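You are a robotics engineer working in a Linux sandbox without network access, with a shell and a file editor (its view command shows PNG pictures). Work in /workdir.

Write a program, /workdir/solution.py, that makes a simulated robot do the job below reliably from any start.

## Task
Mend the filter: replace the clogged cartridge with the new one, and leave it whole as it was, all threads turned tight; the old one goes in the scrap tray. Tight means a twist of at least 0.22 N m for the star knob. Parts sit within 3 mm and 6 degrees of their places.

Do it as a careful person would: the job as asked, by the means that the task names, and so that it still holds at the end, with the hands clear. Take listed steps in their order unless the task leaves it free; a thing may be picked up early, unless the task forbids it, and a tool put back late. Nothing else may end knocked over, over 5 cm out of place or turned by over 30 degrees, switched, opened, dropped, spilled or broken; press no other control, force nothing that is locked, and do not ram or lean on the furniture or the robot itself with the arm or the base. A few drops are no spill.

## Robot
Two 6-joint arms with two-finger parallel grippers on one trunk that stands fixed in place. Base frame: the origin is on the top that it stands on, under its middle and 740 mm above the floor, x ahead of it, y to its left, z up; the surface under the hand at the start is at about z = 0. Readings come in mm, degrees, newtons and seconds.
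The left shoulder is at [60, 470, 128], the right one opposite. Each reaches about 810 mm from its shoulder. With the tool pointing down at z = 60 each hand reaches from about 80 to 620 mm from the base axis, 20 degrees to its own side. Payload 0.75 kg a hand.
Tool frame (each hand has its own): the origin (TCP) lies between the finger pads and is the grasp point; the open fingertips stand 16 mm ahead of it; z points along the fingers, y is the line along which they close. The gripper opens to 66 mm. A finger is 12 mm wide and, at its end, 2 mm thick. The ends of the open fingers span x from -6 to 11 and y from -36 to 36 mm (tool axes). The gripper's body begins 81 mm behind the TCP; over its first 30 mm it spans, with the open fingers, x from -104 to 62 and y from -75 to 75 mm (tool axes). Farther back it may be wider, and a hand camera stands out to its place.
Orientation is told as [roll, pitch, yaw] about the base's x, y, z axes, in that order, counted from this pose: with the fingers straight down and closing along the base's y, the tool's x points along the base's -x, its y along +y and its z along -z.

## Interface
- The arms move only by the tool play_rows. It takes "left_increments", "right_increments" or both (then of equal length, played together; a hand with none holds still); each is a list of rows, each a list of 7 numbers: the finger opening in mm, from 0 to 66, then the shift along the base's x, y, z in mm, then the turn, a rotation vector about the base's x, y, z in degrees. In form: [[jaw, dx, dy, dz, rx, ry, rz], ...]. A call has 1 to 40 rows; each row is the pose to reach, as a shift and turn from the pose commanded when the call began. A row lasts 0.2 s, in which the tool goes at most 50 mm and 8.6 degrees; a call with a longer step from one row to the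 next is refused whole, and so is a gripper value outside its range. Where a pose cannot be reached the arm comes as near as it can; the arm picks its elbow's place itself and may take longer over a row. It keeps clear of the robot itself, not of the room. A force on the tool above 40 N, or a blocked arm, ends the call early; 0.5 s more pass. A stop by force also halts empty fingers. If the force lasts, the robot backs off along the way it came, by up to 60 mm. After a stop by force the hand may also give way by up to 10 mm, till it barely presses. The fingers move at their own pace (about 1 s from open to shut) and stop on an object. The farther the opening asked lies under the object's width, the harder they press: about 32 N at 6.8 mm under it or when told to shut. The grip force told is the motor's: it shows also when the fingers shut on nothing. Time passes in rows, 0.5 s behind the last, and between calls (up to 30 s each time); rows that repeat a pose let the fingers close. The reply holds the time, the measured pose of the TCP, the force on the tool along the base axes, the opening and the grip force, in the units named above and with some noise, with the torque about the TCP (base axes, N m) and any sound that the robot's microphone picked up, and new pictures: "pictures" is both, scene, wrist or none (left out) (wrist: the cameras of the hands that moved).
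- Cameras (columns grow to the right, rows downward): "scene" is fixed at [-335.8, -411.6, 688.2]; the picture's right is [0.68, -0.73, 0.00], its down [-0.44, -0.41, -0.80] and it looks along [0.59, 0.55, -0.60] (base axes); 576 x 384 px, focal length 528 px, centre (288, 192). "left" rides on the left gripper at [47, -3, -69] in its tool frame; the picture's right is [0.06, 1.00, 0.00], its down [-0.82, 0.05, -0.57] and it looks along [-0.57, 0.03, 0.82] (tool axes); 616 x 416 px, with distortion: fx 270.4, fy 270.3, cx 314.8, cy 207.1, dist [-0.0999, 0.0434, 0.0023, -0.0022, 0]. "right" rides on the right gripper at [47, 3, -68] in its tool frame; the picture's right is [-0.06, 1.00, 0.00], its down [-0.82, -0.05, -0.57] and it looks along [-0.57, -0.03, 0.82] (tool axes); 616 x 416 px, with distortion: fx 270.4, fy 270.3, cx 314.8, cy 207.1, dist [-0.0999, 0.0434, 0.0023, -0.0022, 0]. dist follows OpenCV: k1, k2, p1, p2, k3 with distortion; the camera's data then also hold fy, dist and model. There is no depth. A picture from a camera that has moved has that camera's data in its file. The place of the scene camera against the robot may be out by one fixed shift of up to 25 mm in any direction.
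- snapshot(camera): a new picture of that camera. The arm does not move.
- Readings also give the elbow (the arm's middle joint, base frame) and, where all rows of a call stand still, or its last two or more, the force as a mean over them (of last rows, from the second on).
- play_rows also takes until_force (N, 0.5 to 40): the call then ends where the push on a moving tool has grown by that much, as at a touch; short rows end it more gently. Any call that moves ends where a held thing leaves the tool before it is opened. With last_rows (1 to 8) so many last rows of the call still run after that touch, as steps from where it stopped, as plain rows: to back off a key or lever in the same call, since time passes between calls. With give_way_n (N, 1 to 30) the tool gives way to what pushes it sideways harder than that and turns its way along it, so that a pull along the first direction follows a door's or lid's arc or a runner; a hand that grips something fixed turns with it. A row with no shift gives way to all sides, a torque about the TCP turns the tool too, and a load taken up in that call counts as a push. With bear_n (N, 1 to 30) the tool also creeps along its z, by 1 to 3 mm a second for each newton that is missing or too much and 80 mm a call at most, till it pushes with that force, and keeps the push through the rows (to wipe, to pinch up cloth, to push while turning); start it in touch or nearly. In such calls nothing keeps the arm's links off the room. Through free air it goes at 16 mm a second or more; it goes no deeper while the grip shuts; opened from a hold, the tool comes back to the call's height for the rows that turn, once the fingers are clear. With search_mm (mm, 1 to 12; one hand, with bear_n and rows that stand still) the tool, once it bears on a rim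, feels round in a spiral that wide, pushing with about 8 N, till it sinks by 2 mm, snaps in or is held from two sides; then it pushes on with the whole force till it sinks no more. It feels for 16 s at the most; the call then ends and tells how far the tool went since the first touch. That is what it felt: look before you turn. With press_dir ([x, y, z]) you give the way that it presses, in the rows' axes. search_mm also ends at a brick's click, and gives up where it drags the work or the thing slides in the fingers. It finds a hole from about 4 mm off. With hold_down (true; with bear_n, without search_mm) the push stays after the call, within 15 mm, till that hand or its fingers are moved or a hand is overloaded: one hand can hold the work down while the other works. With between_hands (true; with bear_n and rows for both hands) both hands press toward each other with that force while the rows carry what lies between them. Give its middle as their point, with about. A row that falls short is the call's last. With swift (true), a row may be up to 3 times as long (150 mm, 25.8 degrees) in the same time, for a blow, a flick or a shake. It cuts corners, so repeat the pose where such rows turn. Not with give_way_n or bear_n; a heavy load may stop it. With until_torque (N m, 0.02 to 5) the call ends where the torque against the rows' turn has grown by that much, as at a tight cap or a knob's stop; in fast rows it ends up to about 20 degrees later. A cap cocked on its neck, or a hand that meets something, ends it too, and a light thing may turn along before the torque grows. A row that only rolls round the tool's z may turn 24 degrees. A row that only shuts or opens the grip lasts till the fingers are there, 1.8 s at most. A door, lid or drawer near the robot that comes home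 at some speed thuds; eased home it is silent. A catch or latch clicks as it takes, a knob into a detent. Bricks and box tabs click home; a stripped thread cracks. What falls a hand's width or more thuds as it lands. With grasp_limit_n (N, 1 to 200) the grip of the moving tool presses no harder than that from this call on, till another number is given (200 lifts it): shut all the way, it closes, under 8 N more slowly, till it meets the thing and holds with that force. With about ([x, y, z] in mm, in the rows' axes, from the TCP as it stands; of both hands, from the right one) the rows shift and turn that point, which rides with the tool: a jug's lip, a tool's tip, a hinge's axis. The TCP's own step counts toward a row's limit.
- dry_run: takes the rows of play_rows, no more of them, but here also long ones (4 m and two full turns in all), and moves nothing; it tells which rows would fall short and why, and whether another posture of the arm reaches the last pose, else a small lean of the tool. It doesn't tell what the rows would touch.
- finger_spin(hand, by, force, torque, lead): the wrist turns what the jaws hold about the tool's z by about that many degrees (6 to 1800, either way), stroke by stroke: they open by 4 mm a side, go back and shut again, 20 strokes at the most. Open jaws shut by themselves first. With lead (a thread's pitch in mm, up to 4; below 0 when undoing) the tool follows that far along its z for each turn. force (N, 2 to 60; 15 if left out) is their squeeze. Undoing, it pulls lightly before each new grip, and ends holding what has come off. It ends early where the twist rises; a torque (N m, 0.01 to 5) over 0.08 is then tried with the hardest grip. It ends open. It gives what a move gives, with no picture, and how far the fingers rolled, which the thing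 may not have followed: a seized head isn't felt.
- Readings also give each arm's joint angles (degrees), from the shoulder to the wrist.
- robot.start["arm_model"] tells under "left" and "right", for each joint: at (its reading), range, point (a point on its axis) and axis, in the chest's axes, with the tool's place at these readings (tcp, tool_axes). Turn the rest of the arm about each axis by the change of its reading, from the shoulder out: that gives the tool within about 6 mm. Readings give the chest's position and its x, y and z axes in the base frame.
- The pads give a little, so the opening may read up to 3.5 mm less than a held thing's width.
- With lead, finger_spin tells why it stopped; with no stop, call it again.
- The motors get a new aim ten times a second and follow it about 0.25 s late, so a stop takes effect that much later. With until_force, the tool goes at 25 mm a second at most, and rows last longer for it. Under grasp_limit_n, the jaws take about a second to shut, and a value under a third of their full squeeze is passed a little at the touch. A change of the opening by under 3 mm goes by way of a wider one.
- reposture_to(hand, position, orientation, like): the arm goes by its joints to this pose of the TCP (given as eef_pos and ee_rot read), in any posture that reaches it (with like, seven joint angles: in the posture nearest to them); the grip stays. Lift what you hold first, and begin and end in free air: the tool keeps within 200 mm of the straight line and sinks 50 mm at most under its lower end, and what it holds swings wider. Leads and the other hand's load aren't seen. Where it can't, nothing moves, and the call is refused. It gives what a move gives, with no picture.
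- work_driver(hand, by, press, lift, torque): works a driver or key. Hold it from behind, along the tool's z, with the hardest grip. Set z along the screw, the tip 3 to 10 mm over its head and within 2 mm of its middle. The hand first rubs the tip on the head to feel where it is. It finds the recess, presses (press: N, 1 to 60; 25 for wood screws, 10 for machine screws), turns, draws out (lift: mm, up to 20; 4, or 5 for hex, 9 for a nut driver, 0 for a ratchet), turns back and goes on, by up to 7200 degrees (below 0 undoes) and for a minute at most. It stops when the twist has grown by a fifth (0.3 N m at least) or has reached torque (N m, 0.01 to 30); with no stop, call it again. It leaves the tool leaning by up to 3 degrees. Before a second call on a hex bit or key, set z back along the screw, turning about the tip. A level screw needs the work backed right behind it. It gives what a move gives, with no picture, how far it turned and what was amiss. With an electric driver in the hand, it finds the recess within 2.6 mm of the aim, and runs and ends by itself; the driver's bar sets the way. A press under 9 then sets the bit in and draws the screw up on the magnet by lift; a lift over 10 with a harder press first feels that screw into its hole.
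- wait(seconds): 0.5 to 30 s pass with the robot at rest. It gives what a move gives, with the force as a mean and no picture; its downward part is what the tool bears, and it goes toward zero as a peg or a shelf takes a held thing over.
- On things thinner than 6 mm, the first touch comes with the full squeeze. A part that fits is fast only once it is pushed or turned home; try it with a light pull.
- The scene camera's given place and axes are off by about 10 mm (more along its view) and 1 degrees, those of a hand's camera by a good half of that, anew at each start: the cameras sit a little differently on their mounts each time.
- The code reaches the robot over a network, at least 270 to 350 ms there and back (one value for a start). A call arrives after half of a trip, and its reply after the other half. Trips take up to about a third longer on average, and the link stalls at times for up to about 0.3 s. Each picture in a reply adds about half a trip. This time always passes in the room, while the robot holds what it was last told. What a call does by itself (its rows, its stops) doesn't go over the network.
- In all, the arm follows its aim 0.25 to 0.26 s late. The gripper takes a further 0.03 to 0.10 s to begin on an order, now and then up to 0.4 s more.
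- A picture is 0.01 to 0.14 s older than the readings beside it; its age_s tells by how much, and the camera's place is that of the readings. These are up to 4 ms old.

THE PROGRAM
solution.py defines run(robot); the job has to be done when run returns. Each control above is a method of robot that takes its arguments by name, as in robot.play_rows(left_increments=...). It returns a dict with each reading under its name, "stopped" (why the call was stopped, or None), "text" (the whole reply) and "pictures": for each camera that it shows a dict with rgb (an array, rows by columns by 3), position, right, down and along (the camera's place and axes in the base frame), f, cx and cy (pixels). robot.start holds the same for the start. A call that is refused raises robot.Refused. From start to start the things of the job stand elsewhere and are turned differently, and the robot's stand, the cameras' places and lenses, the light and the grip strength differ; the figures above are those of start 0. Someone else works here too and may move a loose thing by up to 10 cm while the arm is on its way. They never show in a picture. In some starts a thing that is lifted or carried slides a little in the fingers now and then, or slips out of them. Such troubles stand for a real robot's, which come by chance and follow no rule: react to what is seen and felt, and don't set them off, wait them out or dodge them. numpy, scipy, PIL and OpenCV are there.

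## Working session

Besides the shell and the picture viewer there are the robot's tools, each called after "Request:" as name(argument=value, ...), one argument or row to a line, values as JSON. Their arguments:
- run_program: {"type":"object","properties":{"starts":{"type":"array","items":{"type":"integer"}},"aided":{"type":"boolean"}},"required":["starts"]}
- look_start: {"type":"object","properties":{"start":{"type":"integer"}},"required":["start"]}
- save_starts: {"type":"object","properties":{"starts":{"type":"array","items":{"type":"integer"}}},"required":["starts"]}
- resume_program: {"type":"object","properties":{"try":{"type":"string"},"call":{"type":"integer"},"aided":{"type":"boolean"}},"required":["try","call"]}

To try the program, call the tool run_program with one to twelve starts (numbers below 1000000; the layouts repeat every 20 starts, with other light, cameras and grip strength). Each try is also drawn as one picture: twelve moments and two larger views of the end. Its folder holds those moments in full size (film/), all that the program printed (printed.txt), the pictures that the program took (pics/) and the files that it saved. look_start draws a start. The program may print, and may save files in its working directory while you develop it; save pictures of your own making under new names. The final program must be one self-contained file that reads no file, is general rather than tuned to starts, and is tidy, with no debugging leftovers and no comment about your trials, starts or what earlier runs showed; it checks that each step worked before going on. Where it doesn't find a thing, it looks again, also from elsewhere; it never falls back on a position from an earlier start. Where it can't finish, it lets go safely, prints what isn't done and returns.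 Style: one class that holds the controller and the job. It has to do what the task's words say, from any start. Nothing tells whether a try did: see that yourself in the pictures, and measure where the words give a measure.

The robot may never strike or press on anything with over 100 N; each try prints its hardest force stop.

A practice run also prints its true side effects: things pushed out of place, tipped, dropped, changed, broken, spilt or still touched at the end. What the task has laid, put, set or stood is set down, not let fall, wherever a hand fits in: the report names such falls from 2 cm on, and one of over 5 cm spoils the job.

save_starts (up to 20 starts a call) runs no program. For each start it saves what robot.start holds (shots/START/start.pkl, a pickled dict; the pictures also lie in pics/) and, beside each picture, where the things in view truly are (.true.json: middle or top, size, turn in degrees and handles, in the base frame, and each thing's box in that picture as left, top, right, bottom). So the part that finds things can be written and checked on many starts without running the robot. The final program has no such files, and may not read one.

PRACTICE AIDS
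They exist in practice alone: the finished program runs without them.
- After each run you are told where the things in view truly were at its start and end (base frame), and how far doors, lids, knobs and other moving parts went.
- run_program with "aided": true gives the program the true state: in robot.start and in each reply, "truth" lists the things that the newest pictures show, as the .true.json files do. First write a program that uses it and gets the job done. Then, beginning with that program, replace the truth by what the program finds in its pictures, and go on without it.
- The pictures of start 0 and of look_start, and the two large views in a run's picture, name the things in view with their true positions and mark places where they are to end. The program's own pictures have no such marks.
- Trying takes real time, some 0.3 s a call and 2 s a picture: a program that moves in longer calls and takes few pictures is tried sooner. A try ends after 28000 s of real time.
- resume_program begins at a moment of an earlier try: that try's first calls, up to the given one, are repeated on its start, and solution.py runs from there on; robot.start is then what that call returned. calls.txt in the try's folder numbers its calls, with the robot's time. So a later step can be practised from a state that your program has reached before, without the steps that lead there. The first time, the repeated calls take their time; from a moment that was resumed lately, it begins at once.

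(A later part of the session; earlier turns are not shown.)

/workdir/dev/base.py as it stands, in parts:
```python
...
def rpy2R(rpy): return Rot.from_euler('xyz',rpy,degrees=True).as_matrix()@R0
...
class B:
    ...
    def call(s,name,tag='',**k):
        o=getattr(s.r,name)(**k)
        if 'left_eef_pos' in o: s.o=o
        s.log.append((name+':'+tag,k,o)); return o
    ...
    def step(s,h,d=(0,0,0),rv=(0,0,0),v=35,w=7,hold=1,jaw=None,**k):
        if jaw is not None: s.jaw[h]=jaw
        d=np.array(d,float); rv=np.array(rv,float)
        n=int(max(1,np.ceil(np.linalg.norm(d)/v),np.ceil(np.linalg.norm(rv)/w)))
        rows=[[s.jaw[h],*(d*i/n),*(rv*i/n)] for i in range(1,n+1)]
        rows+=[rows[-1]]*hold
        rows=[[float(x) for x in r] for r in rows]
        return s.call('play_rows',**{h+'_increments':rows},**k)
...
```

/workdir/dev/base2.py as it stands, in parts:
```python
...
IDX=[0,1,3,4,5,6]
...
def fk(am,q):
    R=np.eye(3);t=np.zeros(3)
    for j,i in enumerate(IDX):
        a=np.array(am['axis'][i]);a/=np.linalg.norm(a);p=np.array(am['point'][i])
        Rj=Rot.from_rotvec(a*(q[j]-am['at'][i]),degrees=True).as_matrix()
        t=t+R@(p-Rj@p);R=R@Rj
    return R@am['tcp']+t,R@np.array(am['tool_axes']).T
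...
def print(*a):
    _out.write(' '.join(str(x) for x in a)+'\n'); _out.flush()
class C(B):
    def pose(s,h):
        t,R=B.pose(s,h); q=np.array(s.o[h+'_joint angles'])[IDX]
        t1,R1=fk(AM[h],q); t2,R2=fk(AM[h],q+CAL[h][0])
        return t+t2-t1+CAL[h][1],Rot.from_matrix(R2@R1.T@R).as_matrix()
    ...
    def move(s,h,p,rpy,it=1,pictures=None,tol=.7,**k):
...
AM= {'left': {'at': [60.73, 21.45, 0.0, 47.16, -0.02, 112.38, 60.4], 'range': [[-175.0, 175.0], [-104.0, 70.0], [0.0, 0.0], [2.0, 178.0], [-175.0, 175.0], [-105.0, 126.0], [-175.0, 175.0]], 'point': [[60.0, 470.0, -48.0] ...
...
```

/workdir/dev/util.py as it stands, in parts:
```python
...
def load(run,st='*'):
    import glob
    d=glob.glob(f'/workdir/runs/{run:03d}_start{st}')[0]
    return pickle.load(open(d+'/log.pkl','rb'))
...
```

View /tmp/a.png

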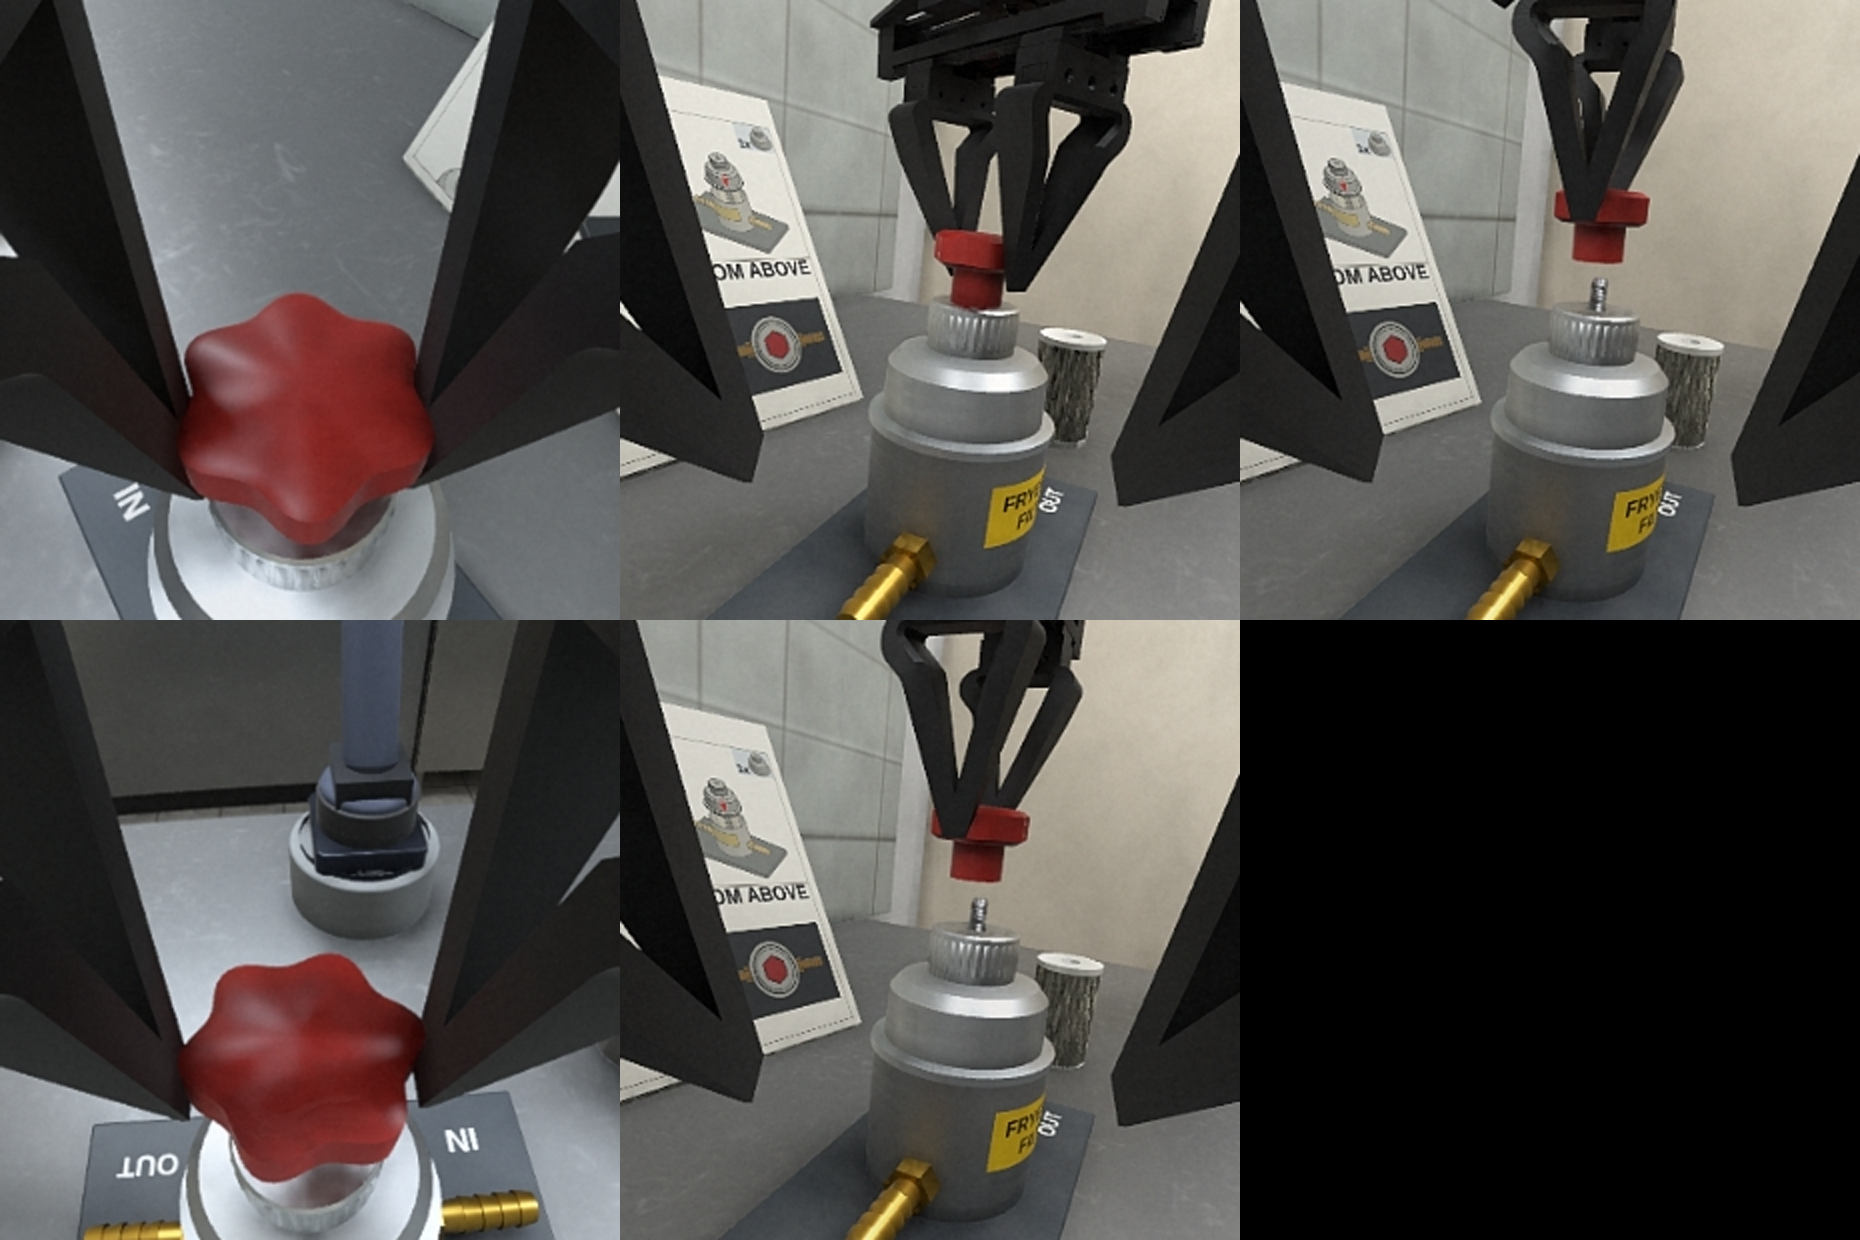

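```bash
cd /workdir/dev; cat > e5.py <<'EOF'
def run(robot):
    b=B(robot); h='right'; am=robot.start['arm_model'][h]; ch=np.array(robot.start['chest position'])
    def ik(t,R,q):
        q=q.copy()
        for _ in range(8):
            t0,R0=fk(am,q); J=np.array([np.r_[fk(am,q+e*.01)[0]-t0,Rot.from_matrix(fk(am,q+e*.01)[1]@R0.T).as_rotvec(degrees=True)]/.01 for e in np.eye(6)]).T
            q+=np.linalg.solve(J,np.r_[t-ch-t0,Rot.from_matrix(R@R0.T).as_rotvec(degrees=True)])
        return q
    qm=lambda: ik(*b.pose(h),np.array(b.o[h+'_joint angles'])[IDX])
    rec=[]
    try:
        b.move('left',[260,400,300],[0,0,0])
        for p,rpy in(([200,-40,225],[0,0,60]),([280,-430,60],[0,0,10])):
            if p[2]<100: b.move(h,[280,-430,220],rpy)
            o=b.call('reposture_to',hand=h,position=p,orientation=rpy); print(o['text'])
            q0=ik(np.array(p,float),rpy2R(rpy),qm()); cur=q0.copy()
            sg=np.array([1,1,-1,1,1,1.])
            seq=[0,0,.3,.6,.9,1.2,1.5,1.8,1.8,1.8,1.5,1.2,.9,.6,.3,0,-.3,-.6,-.7,-.8,-.9,-1.,-1.1,-1.2,-3,0,2,0,-2,1,-1]
            rec.append([])
            for s in seq:
                q=q0+sg*s; t1,R1=fk(am,cur); t2,R2=fk(am,q)
                b.step(h,t2-t1,Rot.from_matrix(R2@R1.T).as_rotvec(degrees=True),v=8,hold=1); cur=q
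                rec[-1].append((sg*s,qm()-q0))
    finally:
        pickle.dump(rec,open('rec.pkl','wb'))
EOF
cat base.py base2.py e5.py > ../solution.py
```

```text
(no output)
```

Request:
run_program(
  starts=[0,3],
  aided=true,
)

```text
start 0: the program ran to its end; ended at 91 s after 66 calls; force stops 0; side effects: none; picture: runs/006_start0/film.png
truly, at the start (base frame, mm): new cartridge middle [225.0, -269.0, 45.0], turned -105.0 degrees; filter cover middle [240.0, -50.0, 110.0], turned -90.0 degrees; star knob middle [240.0, -50.0, 157.0], turned -90.0 degrees; filter scrap top [150.0, 224.0, 4.0], turned -55.0 degrees; oil filter bowl middle [240.0, -50.0, 78.0], turned -90.0 degrees; scrap tray middle [150.0, 224.0, 18.0], turned -55.0 degrees; oil filter leaflet middle [535.0, -46.0, 133.0], turned -102.0 degrees
truly, at the end (base frame, mm): new cartridge middle [225.0, -269.0, 45.0], turned -105.0 degrees; filter cover middle [240.0, -50.0, 110.0], turned -90.0 degrees; star knob middle [240.0, -50.0, 157.0], turned -90.0 degrees; filter scrap top [150.0, 224.0, 4.0], turned -55.0 degrees; scrap tray middle [150.0, 224.0, 18.0], turned -55.0 degrees; oil filter bowl middle [240.0, -50.0, 78.0], turned -90.0 degrees

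start 3: the program ran to its end; ended at 96 s after 66 calls; force stops 0; side effects: none; picture: runs/006_start3/film.png
truly, at the start (base frame, mm): new cartridge middle [213.0, -242.0, 45.0], turned -124.0 degrees; filter cover middle [190.0, 0.0, 110.0], turned -90.0 degrees; star knob middle [190.0, 0.0, 157.0], turned -90.0 degrees; filter scrap top [289.0, 230.0, 4.0], turned -88.0 degrees; oil filter bowl middle [190.0, 0.0, 78.0], turned -90.0 degrees; scrap tray middle [289.0, 230.0, 18.0], turned -88.0 degrees; oil filter leaflet middle [514.0, -86.0, 133.0], turned -92.0 degrees
truly, at the end (base frame, mm): new cartridge middle [213.0, -242.0, 45.0], turned -124.0 degrees; filter cover middle [190.0, 0.0, 110.0], turned -90.0 degrees; star knob middle [190.0, 0.0, 157.0], turned -90.0 degrees; filter scrap top [289.0, 230.0, 4.0], turned -88.0 degrees; scrap tray middle [289.0, 230.0, 18.0], turned -88.0 degrees; oil filter leaflet middle [514.0, -86.0, 133.0], turned -92.0 degrees; oil filter bowl middle [190.0, 0.0, 78.0], turned -90.0 degrees
```

```bash
cd /workdir; python3 -c "
import pickle,numpy as np
np.set_printoptions(formatter={'float':lambda x:'%5.2f'%x},linewidth=200)
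A=pickle.load(open('runs/006_start0/rec.pkl','rb'));B=pickle.load(open('runs/006_start3/rec.pkl','rb'))
sg=np.array([1,1,-1,1,1,1.])
for a,b,c in zip(A[0],A[1],B[0]): print('%5.1f'%a[0][0],a[1]*sg,b[1]*sg,c[1]*sg)
"
```

```text
  0.0 [ 0.21  0.34 -0.73 -0.09  0.39  0.30] [ 0.05 -0.13 -0.03 -0.12  0.21 -0.08] [-0.20  0.39  0.02  0.13  0.21  0.11]
  0.0 [ 0.21  0.39 -0.63 -0.09  0.43  0.29] [ 0.06 -0.16 -0.10 -0.12  0.16 -0.07] [-0.22  0.39 -0.04  0.13  0.15  0.10]
  0.3 [ 0.18  0.49 -0.55  0.14  0.06  0.29] [ 0.11  0.30 -0.11  0.25  0.20  0.06] [ 0.15  0.47 -0.46  0.07 -0.13  0.26]
  0.6 [ 0.59  0.91 -0.26  0.43  0.27  0.63] [ 0.59  0.55 -0.01  0.26  0.23  0.64] [ 0.42  0.85 -0.37  0.45  0.32  0.77]
  0.9 [ 0.89  1.17 -0.01  0.50  0.54  0.95] [ 0.80  0.83  0.09  0.66  0.94  0.73] [ 0.80  1.04 -0.25  0.52  0.55  0.75]
  1.2 [ 0.96  1.55  0.35  1.25  1.08  1.10] [ 1.31  1.17  0.49  0.82  1.29  1.55] [ 1.01  1.19 -0.17  1.06  0.55  1.13]
  1.5 [ 1.36  1.94  0.91  1.24  1.55  1.51] [ 1.94  1.55  0.70  0.98  1.31  1.99] [ 1.35  1.56  0.20  1.17  0.93  1.49]
  1.8 [ 1.61  1.97  0.95  1.67  1.56  1.82] [ 1.89  1.92  1.07  1.62  1.79  1.99] [ 1.51  2.07  0.74  1.71  1.46  1.62]
  1.8 [ 1.61  1.99  0.98  1.67  1.57  1.83] [ 1.89  1.95  1.15  1.62  1.84  2.00] [ 1.52  2.08  0.77  1.71  1.47  1.64]
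  1.8 [ 1.62  2.02  1.02  1.67  1.58  1.83] [ 1.81  1.96  1.23  1.61  1.91  1.91] [ 1.53  2.11  0.80  1.71  1.48  1.64]
  1.5 [ 1.54  2.03  1.04  1.67  1.59  1.85] [ 1.66  1.94  1.24  1.59  1.75  1.67] [ 1.54  2.13  0.85  1.70  1.50  1.45]
  1.2 [ 1.23  2.05  1.07  1.46  1.24  1.51] [ 1.15  1.78  1.03  1.20  1.32  1.48] [ 1.18  2.12  0.81  1.63  1.30  0.98]
  0.9 [ 0.95  2.04  0.98  0.72  1.14  1.13] [ 0.96  1.45  0.71  0.92  0.94  1.04] [ 1.01  2.13  0.83  1.12  1.32  0.94]
  0.6 [ 0.70  1.94  0.85  0.71  1.11  0.88] [ 0.54  1.39  0.68  0.90  0.97  0.63] [ 0.74  2.08  0.32  0.74  0.64  0.51]
  0.3 [ 0.49  1.97  0.24  0.19  0.48  0.61] [ 0.35  1.17  0.37  0.63  0.49  0.19] [ 0.41  1.98  0.08  0.51  0.45  0.16]
  0.0 [ 0.02  1.77 -0.01  0.13  0.24  0.23] [-0.15  0.76  0.15  0.37  0.29 -0.17] [ 0.21  1.77  0.00  0.01  0.17  0.10]
 -0.3 [-0.22  1.15 -0.59 -0.22 -0.37 -0.05] [-0.16  0.70  0.05 -0.24  0.35 -0.12] [-0.35  1.65 -0.14 -0.01  0.15 -0.26]
 -0.6 [-0.62  1.18 -0.60 -0.33 -0.38 -0.46] [-0.52  0.25 -0.39 -0.62 -0.04 -0.27] [-0.51  1.06 -0.89 -0.43 -0.54 -0.45]
 -0.7 [-0.76  0.95 -0.90 -0.65 -0.50 -0.63] [-0.70 -0.10 -0.70 -0.87 -0.42 -0.79] [-0.60  1.05 -0.93 -0.43 -0.56 -0.55]
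 -0.8 [-0.73  0.96 -0.86 -0.75 -0.44 -0.61] [-0.91 -0.13 -0.73 -0.75 -0.41 -0.97] [-0.70  1.05 -0.85 -0.63 -0.45 -0.76]
 -0.9 [-0.78  0.89 -0.92 -0.77 -0.54 -0.75] [-1.35 -0.34 -0.95 -0.74 -0.52 -1.42] [-0.79  0.92 -0.97 -0.65 -0.54 -0.86]
 -1.0 [-0.98  0.70 -1.26 -0.71 -0.91 -0.84] [-1.35 -0.37 -0.99 -0.75 -0.54 -1.41] [-0.83  0.69 -1.20 -1.05 -0.98 -0.92]
 -1.1 [-1.12  0.67 -1.27 -1.13 -0.91 -1.02] [-1.30 -0.57 -1.18 -0.99 -0.83 -1.22] [-0.90  0.67 -1.18 -1.05 -0.94 -1.09]
 -1.2 [-1.12  0.59 -1.22 -1.17 -0.98 -1.02] [-1.30 -0.60 -1.23 -0.99 -0.85 -1.21] [-0.94  0.53 -1.31 -1.07 -1.03 -1.13]
 -3.0 [-2.92 -1.31 -3.05 -2.91 -2.79 -2.98] [-2.87 -2.19 -2.91 -2.99 -2.67 -2.82] [-2.82 -1.16 -2.95 -3.00 -2.73 -2.90]
  0.0 [-0.11 -0.10 -1.56 -0.33 -0.57 -0.24] [-0.07 -0.04 -0.81 -0.37 -0.08  0.04] [-0.18  0.02 -1.30 -0.33 -0.43 -0.11]
  2.0 [ 1.83  1.99  0.79  1.76  1.78  1.66] [ 2.03  1.78  1.17  1.74  2.03  2.07] [ 1.90  2.21  0.95  2.01  1.85  1.86]
  0.0 [ 0.07  1.76 -0.08  0.13  0.18  0.18] [ 0.16  0.58  0.12  0.25  0.55 -0.08] [ 0.05  1.70 -0.09  0.15  0.32  0.16]
 -2.0 [-1.99  0.00 -1.60 -1.81 -1.49 -2.03] [-2.00 -1.50 -2.03 -1.81 -1.79 -2.11] [-1.89 -0.46 -2.38 -1.85 -2.01 -2.12]
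  1.0 [ 1.08  1.16 -0.14  0.98  0.73  0.99] [ 1.22  0.64  0.05  0.43  1.00  1.47] [ 0.97  1.28  0.02  0.66  0.75  0.84]
 -1.0 [-1.02  0.73 -0.99 -0.73 -0.76 -0.79] [-0.83 -0.41 -1.01 -0.86 -0.71 -0.72] [-0.92  1.02 -0.58 -0.69 -0.45 -0.89]
```

```bash
cd /workdir/dev; cat > ctl.py <<'EOF'
import numpy as np, pickle
from scipy.spatial.transform import Rotation
np.set_printoptions(precision=1,suppress=True,linewidth=200)
JOINTS=[0,1,3,4,5,6]
DOWN=np.diag([-1.,1,-1]); UP=np.array([0,0,1.])
STIFF=np.radians([80,80,80,10,10,10.])
def turn(v): return Rotation.from_rotvec(v,degrees=True).as_matrix()
def turn_of(R): return Rotation.from_matrix(R).as_rotvec(degrees=True)
def att(yaw,lean=0): return turn([0,0,yaw])@turn([0,-lean,0])@DOWN
def rpy(R): return Rotation.from_matrix(R@DOWN).as_euler('xyz',degrees=True)
_out=open('out.txt','w')
def print(*a):
    _out.write(' '.join(str(x) for x in a)+'\n'); _out.flush()
CAL={'left':([-1.23,0.21,-1.16,3.47,0.8,0.97],[-1.61,3.33,-3.56]),'right':([-1.65,0.08,-0.33,5.29,0.91,3.05],[1.78,-5.19,-3.08])}
class K:
    def __init__(s,robot,state=None):
        s.robot=robot; s.now=robot.start; s.log=[('start',{},robot.start)]; s.chest=np.array(s.now['chest position'])
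        s.aim={}; s.jaw={'left':66.,'right':66.}; s.n0=0; s.states={}
        if state: s.n0,aim,s.jaw=state; s.aim={h:np.array(a) for h,a in aim.items()}
    def call(s,name,**k):
        o=getattr(s.robot,name)(**k); s.log.append((name,k,o))
        if 'clock' in o: s.now=o
        ex={k:v for k,v in o.items() if not k.startswith(('left_','right_','chest')) and k not in('text','clock','truth','pictures','taken') and 'joints allow' not in k and v}
        if ex: print('   !!',len(s.log)-1+s.n0,ex)
        return o
    def fk(s,h,q):
        am=AM[h];R=np.eye(3);t=s.chest.copy();ax=[];pt=[]
        for j,i in enumerate(JOINTS):
            a=np.array(am['axis'][i]);a/=np.linalg.norm(a);p=np.array(am['point'][i]); ax.append(R@a);pt.append(R@p+t)
            Rj=turn(a*(q[j]-am['at'][i])); t=t+R@(p-Rj@p);R=R@Rj
        t=R@am['tcp']+t; ax=np.array(ax)
        return t,turn(turn_of(R@np.array(am['tool_axes']).T)),np.r_[np.radians(np.cross(ax,t-np.array(pt))).T,ax.T]
    def ik(s,h,t,R,q):
        for _ in range(20):
            t0,R0,J=s.fk(h,q); d=np.linalg.solve(J,np.r_[t-t0,turn_of(R@R0.T)]); q=q+d
            if np.abs(d).max()<1e-3: return q
        raise RuntimeError('ik')
    def q(s,h):
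        R=Rotation.from_euler('xyz',s.now[h+'_ee_rot'],degrees=True).as_matrix()@DOWN
        return s.ik(h,np.array(s.now[h+'_eef_pos']),R,np.array(s.now[h+'_joint angles'])[JOINTS])
    def pose(s,h):
        t,R,_=s.fk(h,s.q(h)+CAL[h][0]); return t+CAL[h][1],R
    def sync(s,h):
        s.aim[h]=s.q(h)
        s.call('reposture_to',hand=h,position=s.now[h+'_eef_pos'],orientation=s.now[h+'_ee_rot'],like=s.now[h+'_joint angles'])
    def play(s,h,qs,**k):
        t0,R0,_=s.fk(h,s.aim[h]); rows=[]
        for q in qs:
            t,R,_=s.fk(h,q); rows.append([float(x) for x in (s.jaw[h],*(t-t0),*turn_of(R@R0.T))])
        o=s.call('play_rows',**{h+'_increments':rows},**k); s.aim[h]=qs[-1]
        if o['stopped'] or 'out of reach' in o['text']: raise RuntimeError(o['text'])
    def band(s,q):
        a=np.radians(q[1]);b=np.radians(q[1]+q[2]); fore=300*np.sin(b)+60*np.sin(b+np.radians(q[4])); r=306*np.sin(a)+fore
        return np.array([-.12,.1,0,-.22,-.28,-.15]),np.array([.12,.0042*r,.4+.0025*fore,.22,.28,.15])
    def go(s,h,t,R,step=30,trim=False,hold=1):
        t0,R0=s.pose(h); rv=turn_of(R@R0.T); q=s.q(h); lag=q-s.aim[h]; qs=[]
        n=int(np.ceil(1.6*max(np.linalg.norm(t-t0)/step,np.linalg.norm(rv)/7)))+1
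        lag0=lag.copy()
        for u in (1-np.cos(np.linspace(0,np.pi,n+1)[1:]))/2:
            qn=s.ik(h,t0+u*(t-t0)-CAL[h][1],turn(u*rv)@R0,q+CAL[h][0])-CAL[h][0]
            lo,hi=s.band(qn)
            if trim: lo,hi=np.minimum(lo,lag0),np.maximum(hi,lag0)
            lag=np.clip(lag-3*(qn-q),lo,hi); q=qn; qs.append(q-lag)
        qs+=[qs[-1]]*hold
        for i in range(0,len(qs),40): s.play(h,qs[i:i+40])
    def nudge(s,h,t):
        q=s.q(h); t0,R=s.pose(h); J=s.fk(h,q)[2]; d=np.zeros(6); d[3:5]=np.linalg.solve(J[:2,3:5],(t-t0)[:2])
        lag=q-s.aim[h]; lo,hi=s.band(q)
        new=np.clip(lag-1.5*d,np.minimum(lo*.6,lag),np.maximum(hi*.6,lag))
        s.play(h,[q+d-new]*2)
    def move(s,h,t,R,step=30,tol=None,ztol=2):
        t=np.array(t,float); s.go(h,t,R,step); E=[s.pose(h)[0]-t]
        for i in range(7 if tol else 0):
            e=E[-1]
            if abs(e[2])>ztol or np.hypot(*e[:2])>3: s.go(h,t,R,trim=True)
            elif np.hypot(*e[:2])>tol: s.nudge(h,t)
            else: break
            E.append(s.pose(h)[0]-t)
        print('      err',*E,'rot',turn_of(s.pose(h)[1]@R.T))
    def roll(s,h,deg,rate=22,hold=0):
        n=int(np.ceil(abs(deg)/rate)); ax=s.fk(h,s.aim[h])[2][3:,5]; sg=np.sign(ax[2])
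        rows=[[float(x) for x in (s.jaw[h],0,0,0,*(sg*ax*deg*i/n))] for i in range(1,n+1)]
        o=s.call('play_rows',**{h+'_increments':rows+rows[-1:]*hold}); s.aim[h]=s.aim[h]+[0,0,0,0,0,sg*deg]
    def push(s,h,f):
        q=s.q(h); J=s.fk(h,q)[2]; lo,hi=s.band(q)
        a=q-(lo+hi)/2+np.degrees(J[2])*f/1000/STIFF
        s.play(h,[(a+s.aim[h])/2,a,a])
    def grip(s,h,w):
        s.jaw[h]=w; s.play(h,[s.aim[h]])
    def snap(s,*hs):
        for h in hs: s.call('snapshot',camera=h)
    def show(s,h,tag='',*names):
        o=s.now; t,R=s.pose(h); n=len(s.log)-1+s.n0
        s.states[n]=(n,{k:v.tolist() for k,v in s.aim.items()},dict(s.jaw))
        tr=[(t_['name'][:7],*t_.get('centre'),t_.get('yaw'),t_.get('tilt')) for t_ in s.log[-1][2].get('truth',[]) if any(n in t_['name'] for n in names)]
        print(n,tag,t,rpy(R),'F',o[h+'_contact_force'],'Tz',o[h+'_wrist_torque'][2],'lag6 %.1f'%(s.q(h)-s.aim[h])[5],'w',o[h+'_gripper_width'],o[h+'_gripper_force'],str(tr).replace('.0',''))
    def save(s):
        pickle.dump(s.log,open('log.pkl','wb')); pickle.dump(s.states,open('states.pkl','wb'))
EOF
grep '^AM=' base2.py >> ctl.py
cat > e6.py <<'EOF'
def run(robot):
    b=K(robot); h='right'; L='left'
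    try:
        b.sync(L); b.sync(h)
        b.move(L,[190,100,150],att(-71,35))
        b.move(h,[240,-50,205],att(60),tol=1)
        b.roll(h,-120)
        b.jaw[h]=54
        b.move(h,[240,-50,168],att(-60),step=8,tol=.7); b.snap(h); b.show(h,'at knob','knob')
        for k in range(12):
            b.grip(h,0); b.show(h,'shut','knob')
            b.roll(h,240); b.show(h,'turn','knob')
            if k>=8:
                z=b.pose(h)[0][2]; b.push(h,7); b.show(h,'pull','knob')
                if b.pose(h)[0][2]>z+3: break
                b.push(h,0)
            b.grip(h,52); b.roll(h,-240); b.show(h,'back','knob')
            t=np.array([240,-50,168+.83*(k+1)])
            if abs(b.pose(h)[0][2]-t[2])>2.5: b.move(h,t,att(-60),tol=.7)
            elif np.hypot(*(b.pose(h)[0]-t)[:2])>1: b.nudge(h,t)
        b.move(h,[240,-50,210],att(180),step=6); b.show(h,'up','knob','cover'); b.snap(h,L)
        b.roll(h,-120); b.snap(h)
        b.move(h,[300,-430,200],att(10)); b.move(h,[300,-430,45],att(10),tol=1.5); b.snap(h); b.show(h,'over','knob')
        for z in (32,26,22,18):
            b.move(h,[300,-430,z],att(10),step=4); b.show(h,'down','knob')
        b.push(h,-1); b.show(h,'ease','knob'); b.grip(h,60); b.snap(h); b.show(h,'open','knob')
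        b.move(h,[300,-430,80],att(10),step=10); b.snap(h); b.show(h,'left','knob')
        b.move(h,[300,-430,200],att(10)); b.move(h,[240,-50,200],att(66),tol=1.5); b.snap(h,L)
        b.move(h,[240,-50,140],att(66),step=10,tol=.7); b.snap(h,L); b.show(h,'at cover','cover')
        b.grip(h,0); b.snap(h); b.show(h,'shut','cover')
        for z in (150,175,200,235):
            b.move(h,[240,-50,z],att(66),step=6); b.snap(h,L); b.show(h,'lift','cover','clogged','bowl')
        print(b.log[-1][2]['truth'])
    finally:
        b.save()
EOF
cat ctl.py e6.py > ../solution.py
```

```text
(no output)
```

Request:
run_program(
  starts=[0],
  aided=true,
)

```text
start 0: the program ran to its end; ended at 175 s after 93 calls; force stops 0; side effects: filter cover is still touched; picture: runs/007_start0/film.png
truly, at the start (base frame, mm): new cartridge middle [225.0, -269.0, 45.0], turned -105.0 degrees; filter cover middle [240.0, -50.0, 110.0], turned -90.0 degrees; star knob middle [240.0, -50.0, 157.0], turned -90.0 degrees; filter scrap top [150.0, 224.0, 4.0], turned -55.0 degrees; oil filter bowl middle [240.0, -50.0, 78.0], turned -90.0 degrees; scrap tray middle [150.0, 224.0, 18.0], turned -55.0 degrees; oil filter leaflet middle [535.0, -46.0, 133.0], turned -102.0 degrees
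truly, at the end (base frame, mm): new cartridge middle [225.0, -269.0, 45.0], turned -105.0 degrees; filter cover middle [240.0, -49.0, 203.0], turned -90.0 degrees; star knob middle [303.0, -428.0, 15.0], turned -20.0 degrees; clogged cartridge middle [241.0, -51.0, 67.0], turned -90.0 degrees; filter scrap top [150.0, 224.0, 4.0], turned -55.0 degrees; scrap tray middle [150.0, 224.0, 18.0], turned -55.0 degrees; oil filter bowl middle [241.0, -51.0, 78.0], turned -90.0 degrees; oil filter leaflet middle [535.0, -46.0, 133.0], turned -102.0 degrees
```

```bash
cd /workdir; cat runs/007*/out.txt | cut -c1-420
```

```text
      err [-1.5  0.2 -0.2] rot [-0.  -0.1 -0.1]
      err [ 1.2  1.5 -0.5] [0.6 0.6 0. ] rot [-0.1  0.1  0.2]
      err [ 1.1 -0.4 -0.6] [-0.5  0.4 -0.5] rot [ 0.1  0.3 -0.2]
9 at knob [239.5 -49.6 167.5] [ -0.2   0.3 -60.2] F [0.5, 5.2, 1.3] Tz -0.02 lag6 -0.1 w 53.9 0.2 [('star kn', 240, -50, 157, -90, 0)]
10 shut [239.8 -49.4 166.6] [ -0.    0.4 -60.2] F [2.6, 4.9, -0.6] Tz -0.02 lag6 -0.1 w 36.9 31.6 [('star kn', 240, -50, 157, -90, 0)]
11 turn [240.  -49.8 167.6] [ -0.4  -0.3 179.1] F [2.8, 7.4, -0.4] Tz -0.1 lag6 0.6 w 36.9 32.0 [('star kn', 240, -50, 158, 149, 0)]
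13 back [240.  -50.1 168. ] [ -0.    0.4 -59.8] F [1.1, 3.1, -0.2] Tz 0.03 lag6 -0.6 w 51.8 0.1 [('star kn', 240, -50, 158, 149, 0)]
14 shut [240.5 -50.4 168.1] [  0.1   0.4 -60.3] F [1.0, 3.6, 0.2] Tz -0.01 lag6 -0.1 w 36.9 32.4 [('star kn', 240, -50, 158, 149, 0)]
15 turn [239.1 -49.6 168.5] [ -0.6  -0.3 179.3] F [1.5, 4.7, 0.4] Tz -0.04 lag6 0.5 w 36.9 31.8 [('star kn', 240, -50, 159, 29, 0)]
17 back [239.7 -50.4 168.9] [  0.2   0.3 -59.9] F [1.7, 2.9, 0.7] Tz 0.02 lag6 -0.4 w 52.1 0.0 [('star kn', 240, -50, 159, 29, 0)]
18 shut [239.9 -50.  168.8] [  0.3   0.5 -60.2] F [2.1, 6.2, -0.2] Tz 0.01 lag6 -0.1 w 36.9 32.6 [('star kn', 240, -50, 159, 29, 0)]
19 turn [239.5 -49.8 169.5] [ -0.7  -0.2 178.9] F [0.8, 3.0, -3.1] Tz -0.06 lag6 0.8 w 36.9 32.3 [('star kn', 240, -50, 159, -92, 0)]
21 back [239.6 -51.2 169.5] [  0.1   0.3 -59.7] F [0.9, 0.0, -1.8] Tz 0.01 lag6 -0.5 w 52.1 0.1 [('star kn', 240, -50, 159, -92, 0)]
23 shut [240.  -50.2 170. ] [  0.3   0.7 -60.4] F [-0.9, -0.1, -0.4] Tz 0.0 lag6 0.0 w 36.9 31.8 [('star kn', 240, -50, 159, -92, 0)]
24 turn [239.4 -49.7 170.5] [ -0.9  -0.1 179.2] F [-0.9, 0.1, 1.9] Tz -0.02 lag6 0.6 w 36.9 31.6 [('star kn', 240, -50, 160, 148, 0)]
26 back [240.4 -50.1 170.6] [  0.6   0.7 -60.1] F [0.6, 1.9, 0.3] Tz 0.04 lag6 -0.3 w 52.1 0.1 [('star kn', 240, -50, 160, 149, 0)]
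27 shut [240.1 -50.3 170.7] [  0.6   0.6 -60.2] F [0.3, 1.1, 0.0] Tz -0.01 lag6 -0.1 w 36.9 32.1 [('star kn', 240, -50, 160, 148, 0)]
28 turn [239.6 -49.9 171.4] [ -1.   -0.1 179.2] F [-0.6, -0.1, -0.6] Tz -0.05 lag6 0.5 w 36.9 31.9 [('star kn', 240, -50, 161, 28, 0)]
30 back [240.4 -49.3 171.6] [  0.8   0.9 -60. ] F [1.1, 3.4, 1.0] Tz 0.01 lag6 -0.3 w 52.1 0.1 [('star kn', 240, -50, 161, 29, 0)]
31 shut [240.  -49.5 171.7] [  0.7   0.8 -60.3] F [1.0, 3.7, 5.4] Tz -0.03 lag6 0.0 w 37.2 31.1 [('star kn', 240, -50, 161, 28, 0)]
32 turn [240.1 -49.9 172.1] [ -1.1   0.1 179.2] F [-0.1, -0.2, -0.1] Tz -0.01 lag6 0.5 w 36.9 31.6 [('star kn', 240, -50, 162, -92, 0)]
34 back [240.5 -49.4 172.2] [  0.9   0.9 -59.7] F [0.9, 4.3, 1.6] Tz -0.04 lag6 -0.5 w 52.1 0.0 [('star kn', 240, -50, 162, -92, 0)]
35 shut [240.  -50.  172.1] [  0.6   0.8 -60.1] F [1.3, 2.5, 1.1] Tz 0.0 lag6 -0.1 w 36.9 31.9 [('star kn', 240, -50, 162, -92, 0)]
36 turn [239.5 -49.9 172.5] [ -1.2  -0.1 179.3] F [-1.1, -1.6, -0.3] Tz -0.03 lag6 0.4 w 36.9 31.1 [('star kn', 240, -50, 163, 149, 0)]
38 back [240.9 -49.8 172.4] [  0.9   0.9 -59.9] F [1.8, 2.3, 0.4] Tz -0.02 lag6 -0.4 w 52.1 0.0 [('star kn', 240, -50, 163, 149, 0)]
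39 shut [240.4 -50.1 172.4] [  0.8   0.9 -60. ] F [-1.6, -4.8, 0.2] Tz 0.02 lag6 -0.3 w 36.9 32.0 [('star kn', 240, -50, 163, 149, 0)]
40 turn [239.5 -49.9 172.8] [ -1.3  -0.1 179.3] F [-0.5, -1.0, 2.0] Tz -0.04 lag6 0.3 w 36.9 31.8 [('star kn', 240, -50, 164, 29, 0)]
42 back [240.4 -49.6 172.9] [  0.8   1.  -60. ] F [-0.2, -1.5, -0.7] Tz 0.05 lag6 -0.3 w 52.1 0.1 [('star kn', 240, -50, 164, 29, 0)]
43 shut [240.2 -50.1 172.9] [  0.7   0.8 -60.2] F [-0.9, -5.1, -0.1] Tz 0.0 lag6 -0.0 w 36.9 31.3 [('star kn', 240, -50, 164, 29, 0)]
44 turn [239.  -49.7 173.1] [ -1.3  -0.  179.1] F [0.0, -2.1, 2.0] Tz -0.07 lag6 0.6 w 36.9 31.8 [('star kn', 240, -50, 164, -91, 0)]
45 pull [239.3 -49.8 173.3] [ -1.2   0.2 179.4] F [-2.0, -2.9, -27.4] Tz 0.01 lag6 -0.2 w 36.9 31.8 [('star kn', 240, -50, 165, -91, 0)]
48 back [239.4 -49.5 173.7] [  0.8   0.8 -60. ] F [0.4, 0.8, 0.2] Tz 0.02 lag6 -0.5 w 52.1 0.0 [('star kn', 241, -51, 164, -91, 0)]
49 shut [240.4 -49.1 173.8] [  1.1   0.8 -60.5] F [-0.2, -1.8, -0.2] Tz 0.01 lag6 -0.0 w 36.9 31.9 [('star kn', 241, -51, 164, -91, 0)]
50 turn [242.1 -50.9 174.5] [ -1.2   0.3 178.8] F [0.1, 0.1, 0.7] Tz 0.01 lag6 0.3 w 36.9 31.9 [('star kn', 241, -51, 165, 148, 2)]
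51 pull [245.7 -48.1 193.7] [ -3.5   1.9 178.9] F [1.6, 1.8, -2.9] Tz -0.01 lag6 -0.1 w 36.9 31.6 [('star kn', 245, -48, 184, 149, 5)]
      err [ 0.2  0.8 -0.6] rot [0.1 0.  0. ]
52 up [240.2 -49.2 209.4] [  -0.1   -0.  -180. ] F [-2.1, -7.8, -3.9] Tz 0.02 lag6 0.1 w 36.9 31.6 [('filter ', 241, -51, 110, -90, 0), ('star kn', 239, -49, 200, 149, 1)]
      err [-1.4 -0.  -0.1] rot [-0.1  0.3  0.2]
      err [ 0.5  0.9 -0.3] rot [-0.  -0.3 -0.6]
59 over [ 300.5 -429.1   44.7] [-0.  -0.3  9.4] F [0.1, -0.4, 2.9] Tz -0.03 lag6 0.7 w 36.9 31.9 [('star kn', 301, -428, 35, -21, 1)]
      err [0.7 1.  0.3] rot [ 0.  -0.3 -0.3]
60 down [ 300.7 -429.    32.3] [-0.  -0.3  9.7] F [0.3, 0.5, 2.9] Tz -0.06 lag6 0.7 w 36.9 32.1 [('star kn', 301, -428, 22, -21, 1)]
      err [ 0.3  0.5 -0.1] rot [-0.1 -0.1 -0.2]
61 down [ 300.3 -429.5   25.9] [-0.1 -0.1  9.8] F [0.2, 0.0, 1.3] Tz -0.01 lag6 0.6 w 36.9 32.0 [('star kn', 301, -428, 16, -21, 1)]
      err [1.4 0.7 3. ] rot [ 0.1 -0.4 -0.1]
62 down [ 301.4 -429.3   25. ] [ 0.1 -0.4  9.9] F [-1.7, -0.3, 16.0] Tz -0.02 lag6 0.2 w 36.9 31.9 [('star kn', 302, -428, 15, -21, 1)]
      err [2.1 0.3 6.2] rot [ 0.2 -0.7  0.3]
63 down [ 302.1 -429.7   24.2] [ 0.1 -0.7 10.3] F [-5.5, 0.0, 25.0] Tz -0.06 lag6 -0.3 w 36.9 31.6 [('star kn', 303, -428, 15, -20, 0)]
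64 ease [ 302.2 -429.7   24.4] [ 0.2 -0.7 10.4] F [-0.2, -0.4, 0.9] Tz 0.07 lag6 -0.3 w 36.9 32.0 [('star kn', 303, -428, 15, -20, 0)]
66 open [ 302.1 -429.9   24.4] [ 0.1 -0.6 10.4] F [1.7, 0.5, -0.4] Tz 0.01 lag6 -0.2 w 59.8 0.1 [('star kn', 303, -428, 15, -20, 0)]
      err [ 1.   0.6 -0. ] rot [0.1 0.2 0.1]
68 left [ 301.  -429.4   80. ] [ 0.2  0.2 10.1] F [0.7, 0.3, -3.6] Tz -0.01 lag6 -0.4 w 59.8 0.2 [('star kn', 303, -428, 15, -20, 0)]
      err [0.2 0.4 0.8] rot [-0.  -0.3  0.3]
      err [ 0.1  0.9 -1.1] rot [-0.   0.2 -0.1]
      err [-0.2  0.9 -0.7] [-0.6 -0.9 -3.5] [-0.5 -0.1 -3.2] [1.5 0.2 2.7] [0.2 0.1 0.7] rot [ 0.1 -0.  -0. ]
79 at cover [240.2 -49.9 140.7] [ 0.1 -0.1 66. ] F [2.5, 6.1, 0.0] Tz 0.01 lag6 -0.2 w 59.8 0.1 [('filter ', 241, -51, 110, -90, 0)]
81 shut [240.  -50.1 140.8] [ 0.2 -0.1 66. ] F [1.9, 4.9, -0.1] Tz 0.02 lag6 -0.2 w 39.1 31.6 [('filter ', 240, -50, 110, -90, 0)]
      err [ 0.7  0.3 -1. ] rot [ 0. -0.  0.]
84 lift [240.7 -49.7 149. ] [-0. -0. 66.] F [0.0, -0.6, -4.6] Tz 0.0 lag6 -0.2 w 39.1 31.6 [('filter ', 241, -50, 118, -90, 0), ('clogged', 241, -51, 67, -90, 0), ('oil fil', 241, -51, 78, -90, 0)]
      err [ 0.1  0.3 -1.6] rot [-0.2 -0.   0. ]
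87 lift [240.1 -49.7 173.4] [-0.1  0.2 66. ] F [1.6, 2.6, -3.8] Tz 0.02 lag6 -0.1 w 39.1 31.7 [('filter ', 241, -50, 142, -90, 0), ('clogged', 241, -51, 67, -90, 0), ('oil fil', 241, -51, 78, -90, 0)]
      err [-0.1  0.3 -1.5] rot [-0.  0. -0.]
90 lift [239.9 -49.7 198.5] [ 0.  0. 66.] F [-0.3, 0.8, -4.3] Tz -0.01 lag6 -0.0 w 39.1 31.9 [('filter ', 240, -49, 167, -91, 0), ('clogged', 241, -51, 67, -90, 0), ('oil fil', 241, -51, 78, -90, 0)]
      err [ 0.3  0.6 -1.5] rot [-0.  0.  0.]
93 lift [240.3 -49.4 233.5] [ 0.  0. 66.] F [-2.5, -7.9, -4.8] Tz 0.02 lag6 0.1 w 39.1 32.2 [('filter ', 240, -49, 202, -90, 0), ('clogged', 241, -51, 67, -90, 0), ('oil fil', 241, -51, 78, -90, 0)]
[{'name': 'new cartridge', 'centre': [225.0, -269.0, 45.0], 'size': [54.0, 54.0, 90.0], 'yaw': -105.0, 'tilt': 0, 'foot_top_z': [0.0, 90.0]}, {'name': 'filter cover', 'centre': [240.0, -49.0, 202.0], 'size': [88.0, 88.0, 65.0], 'yaw': -90.0, 'tilt': 0, 'foot_top_z': [170.0, 235.0]}, {'name': 'star knob', 'centre': [303.0, -428.0, 15.0], 'size': [38.0, 44.0, 30.0], 'yaw': -20.0, 'tilt': 0, 'foot_top_z': [0.0, 30.0]}, 
```

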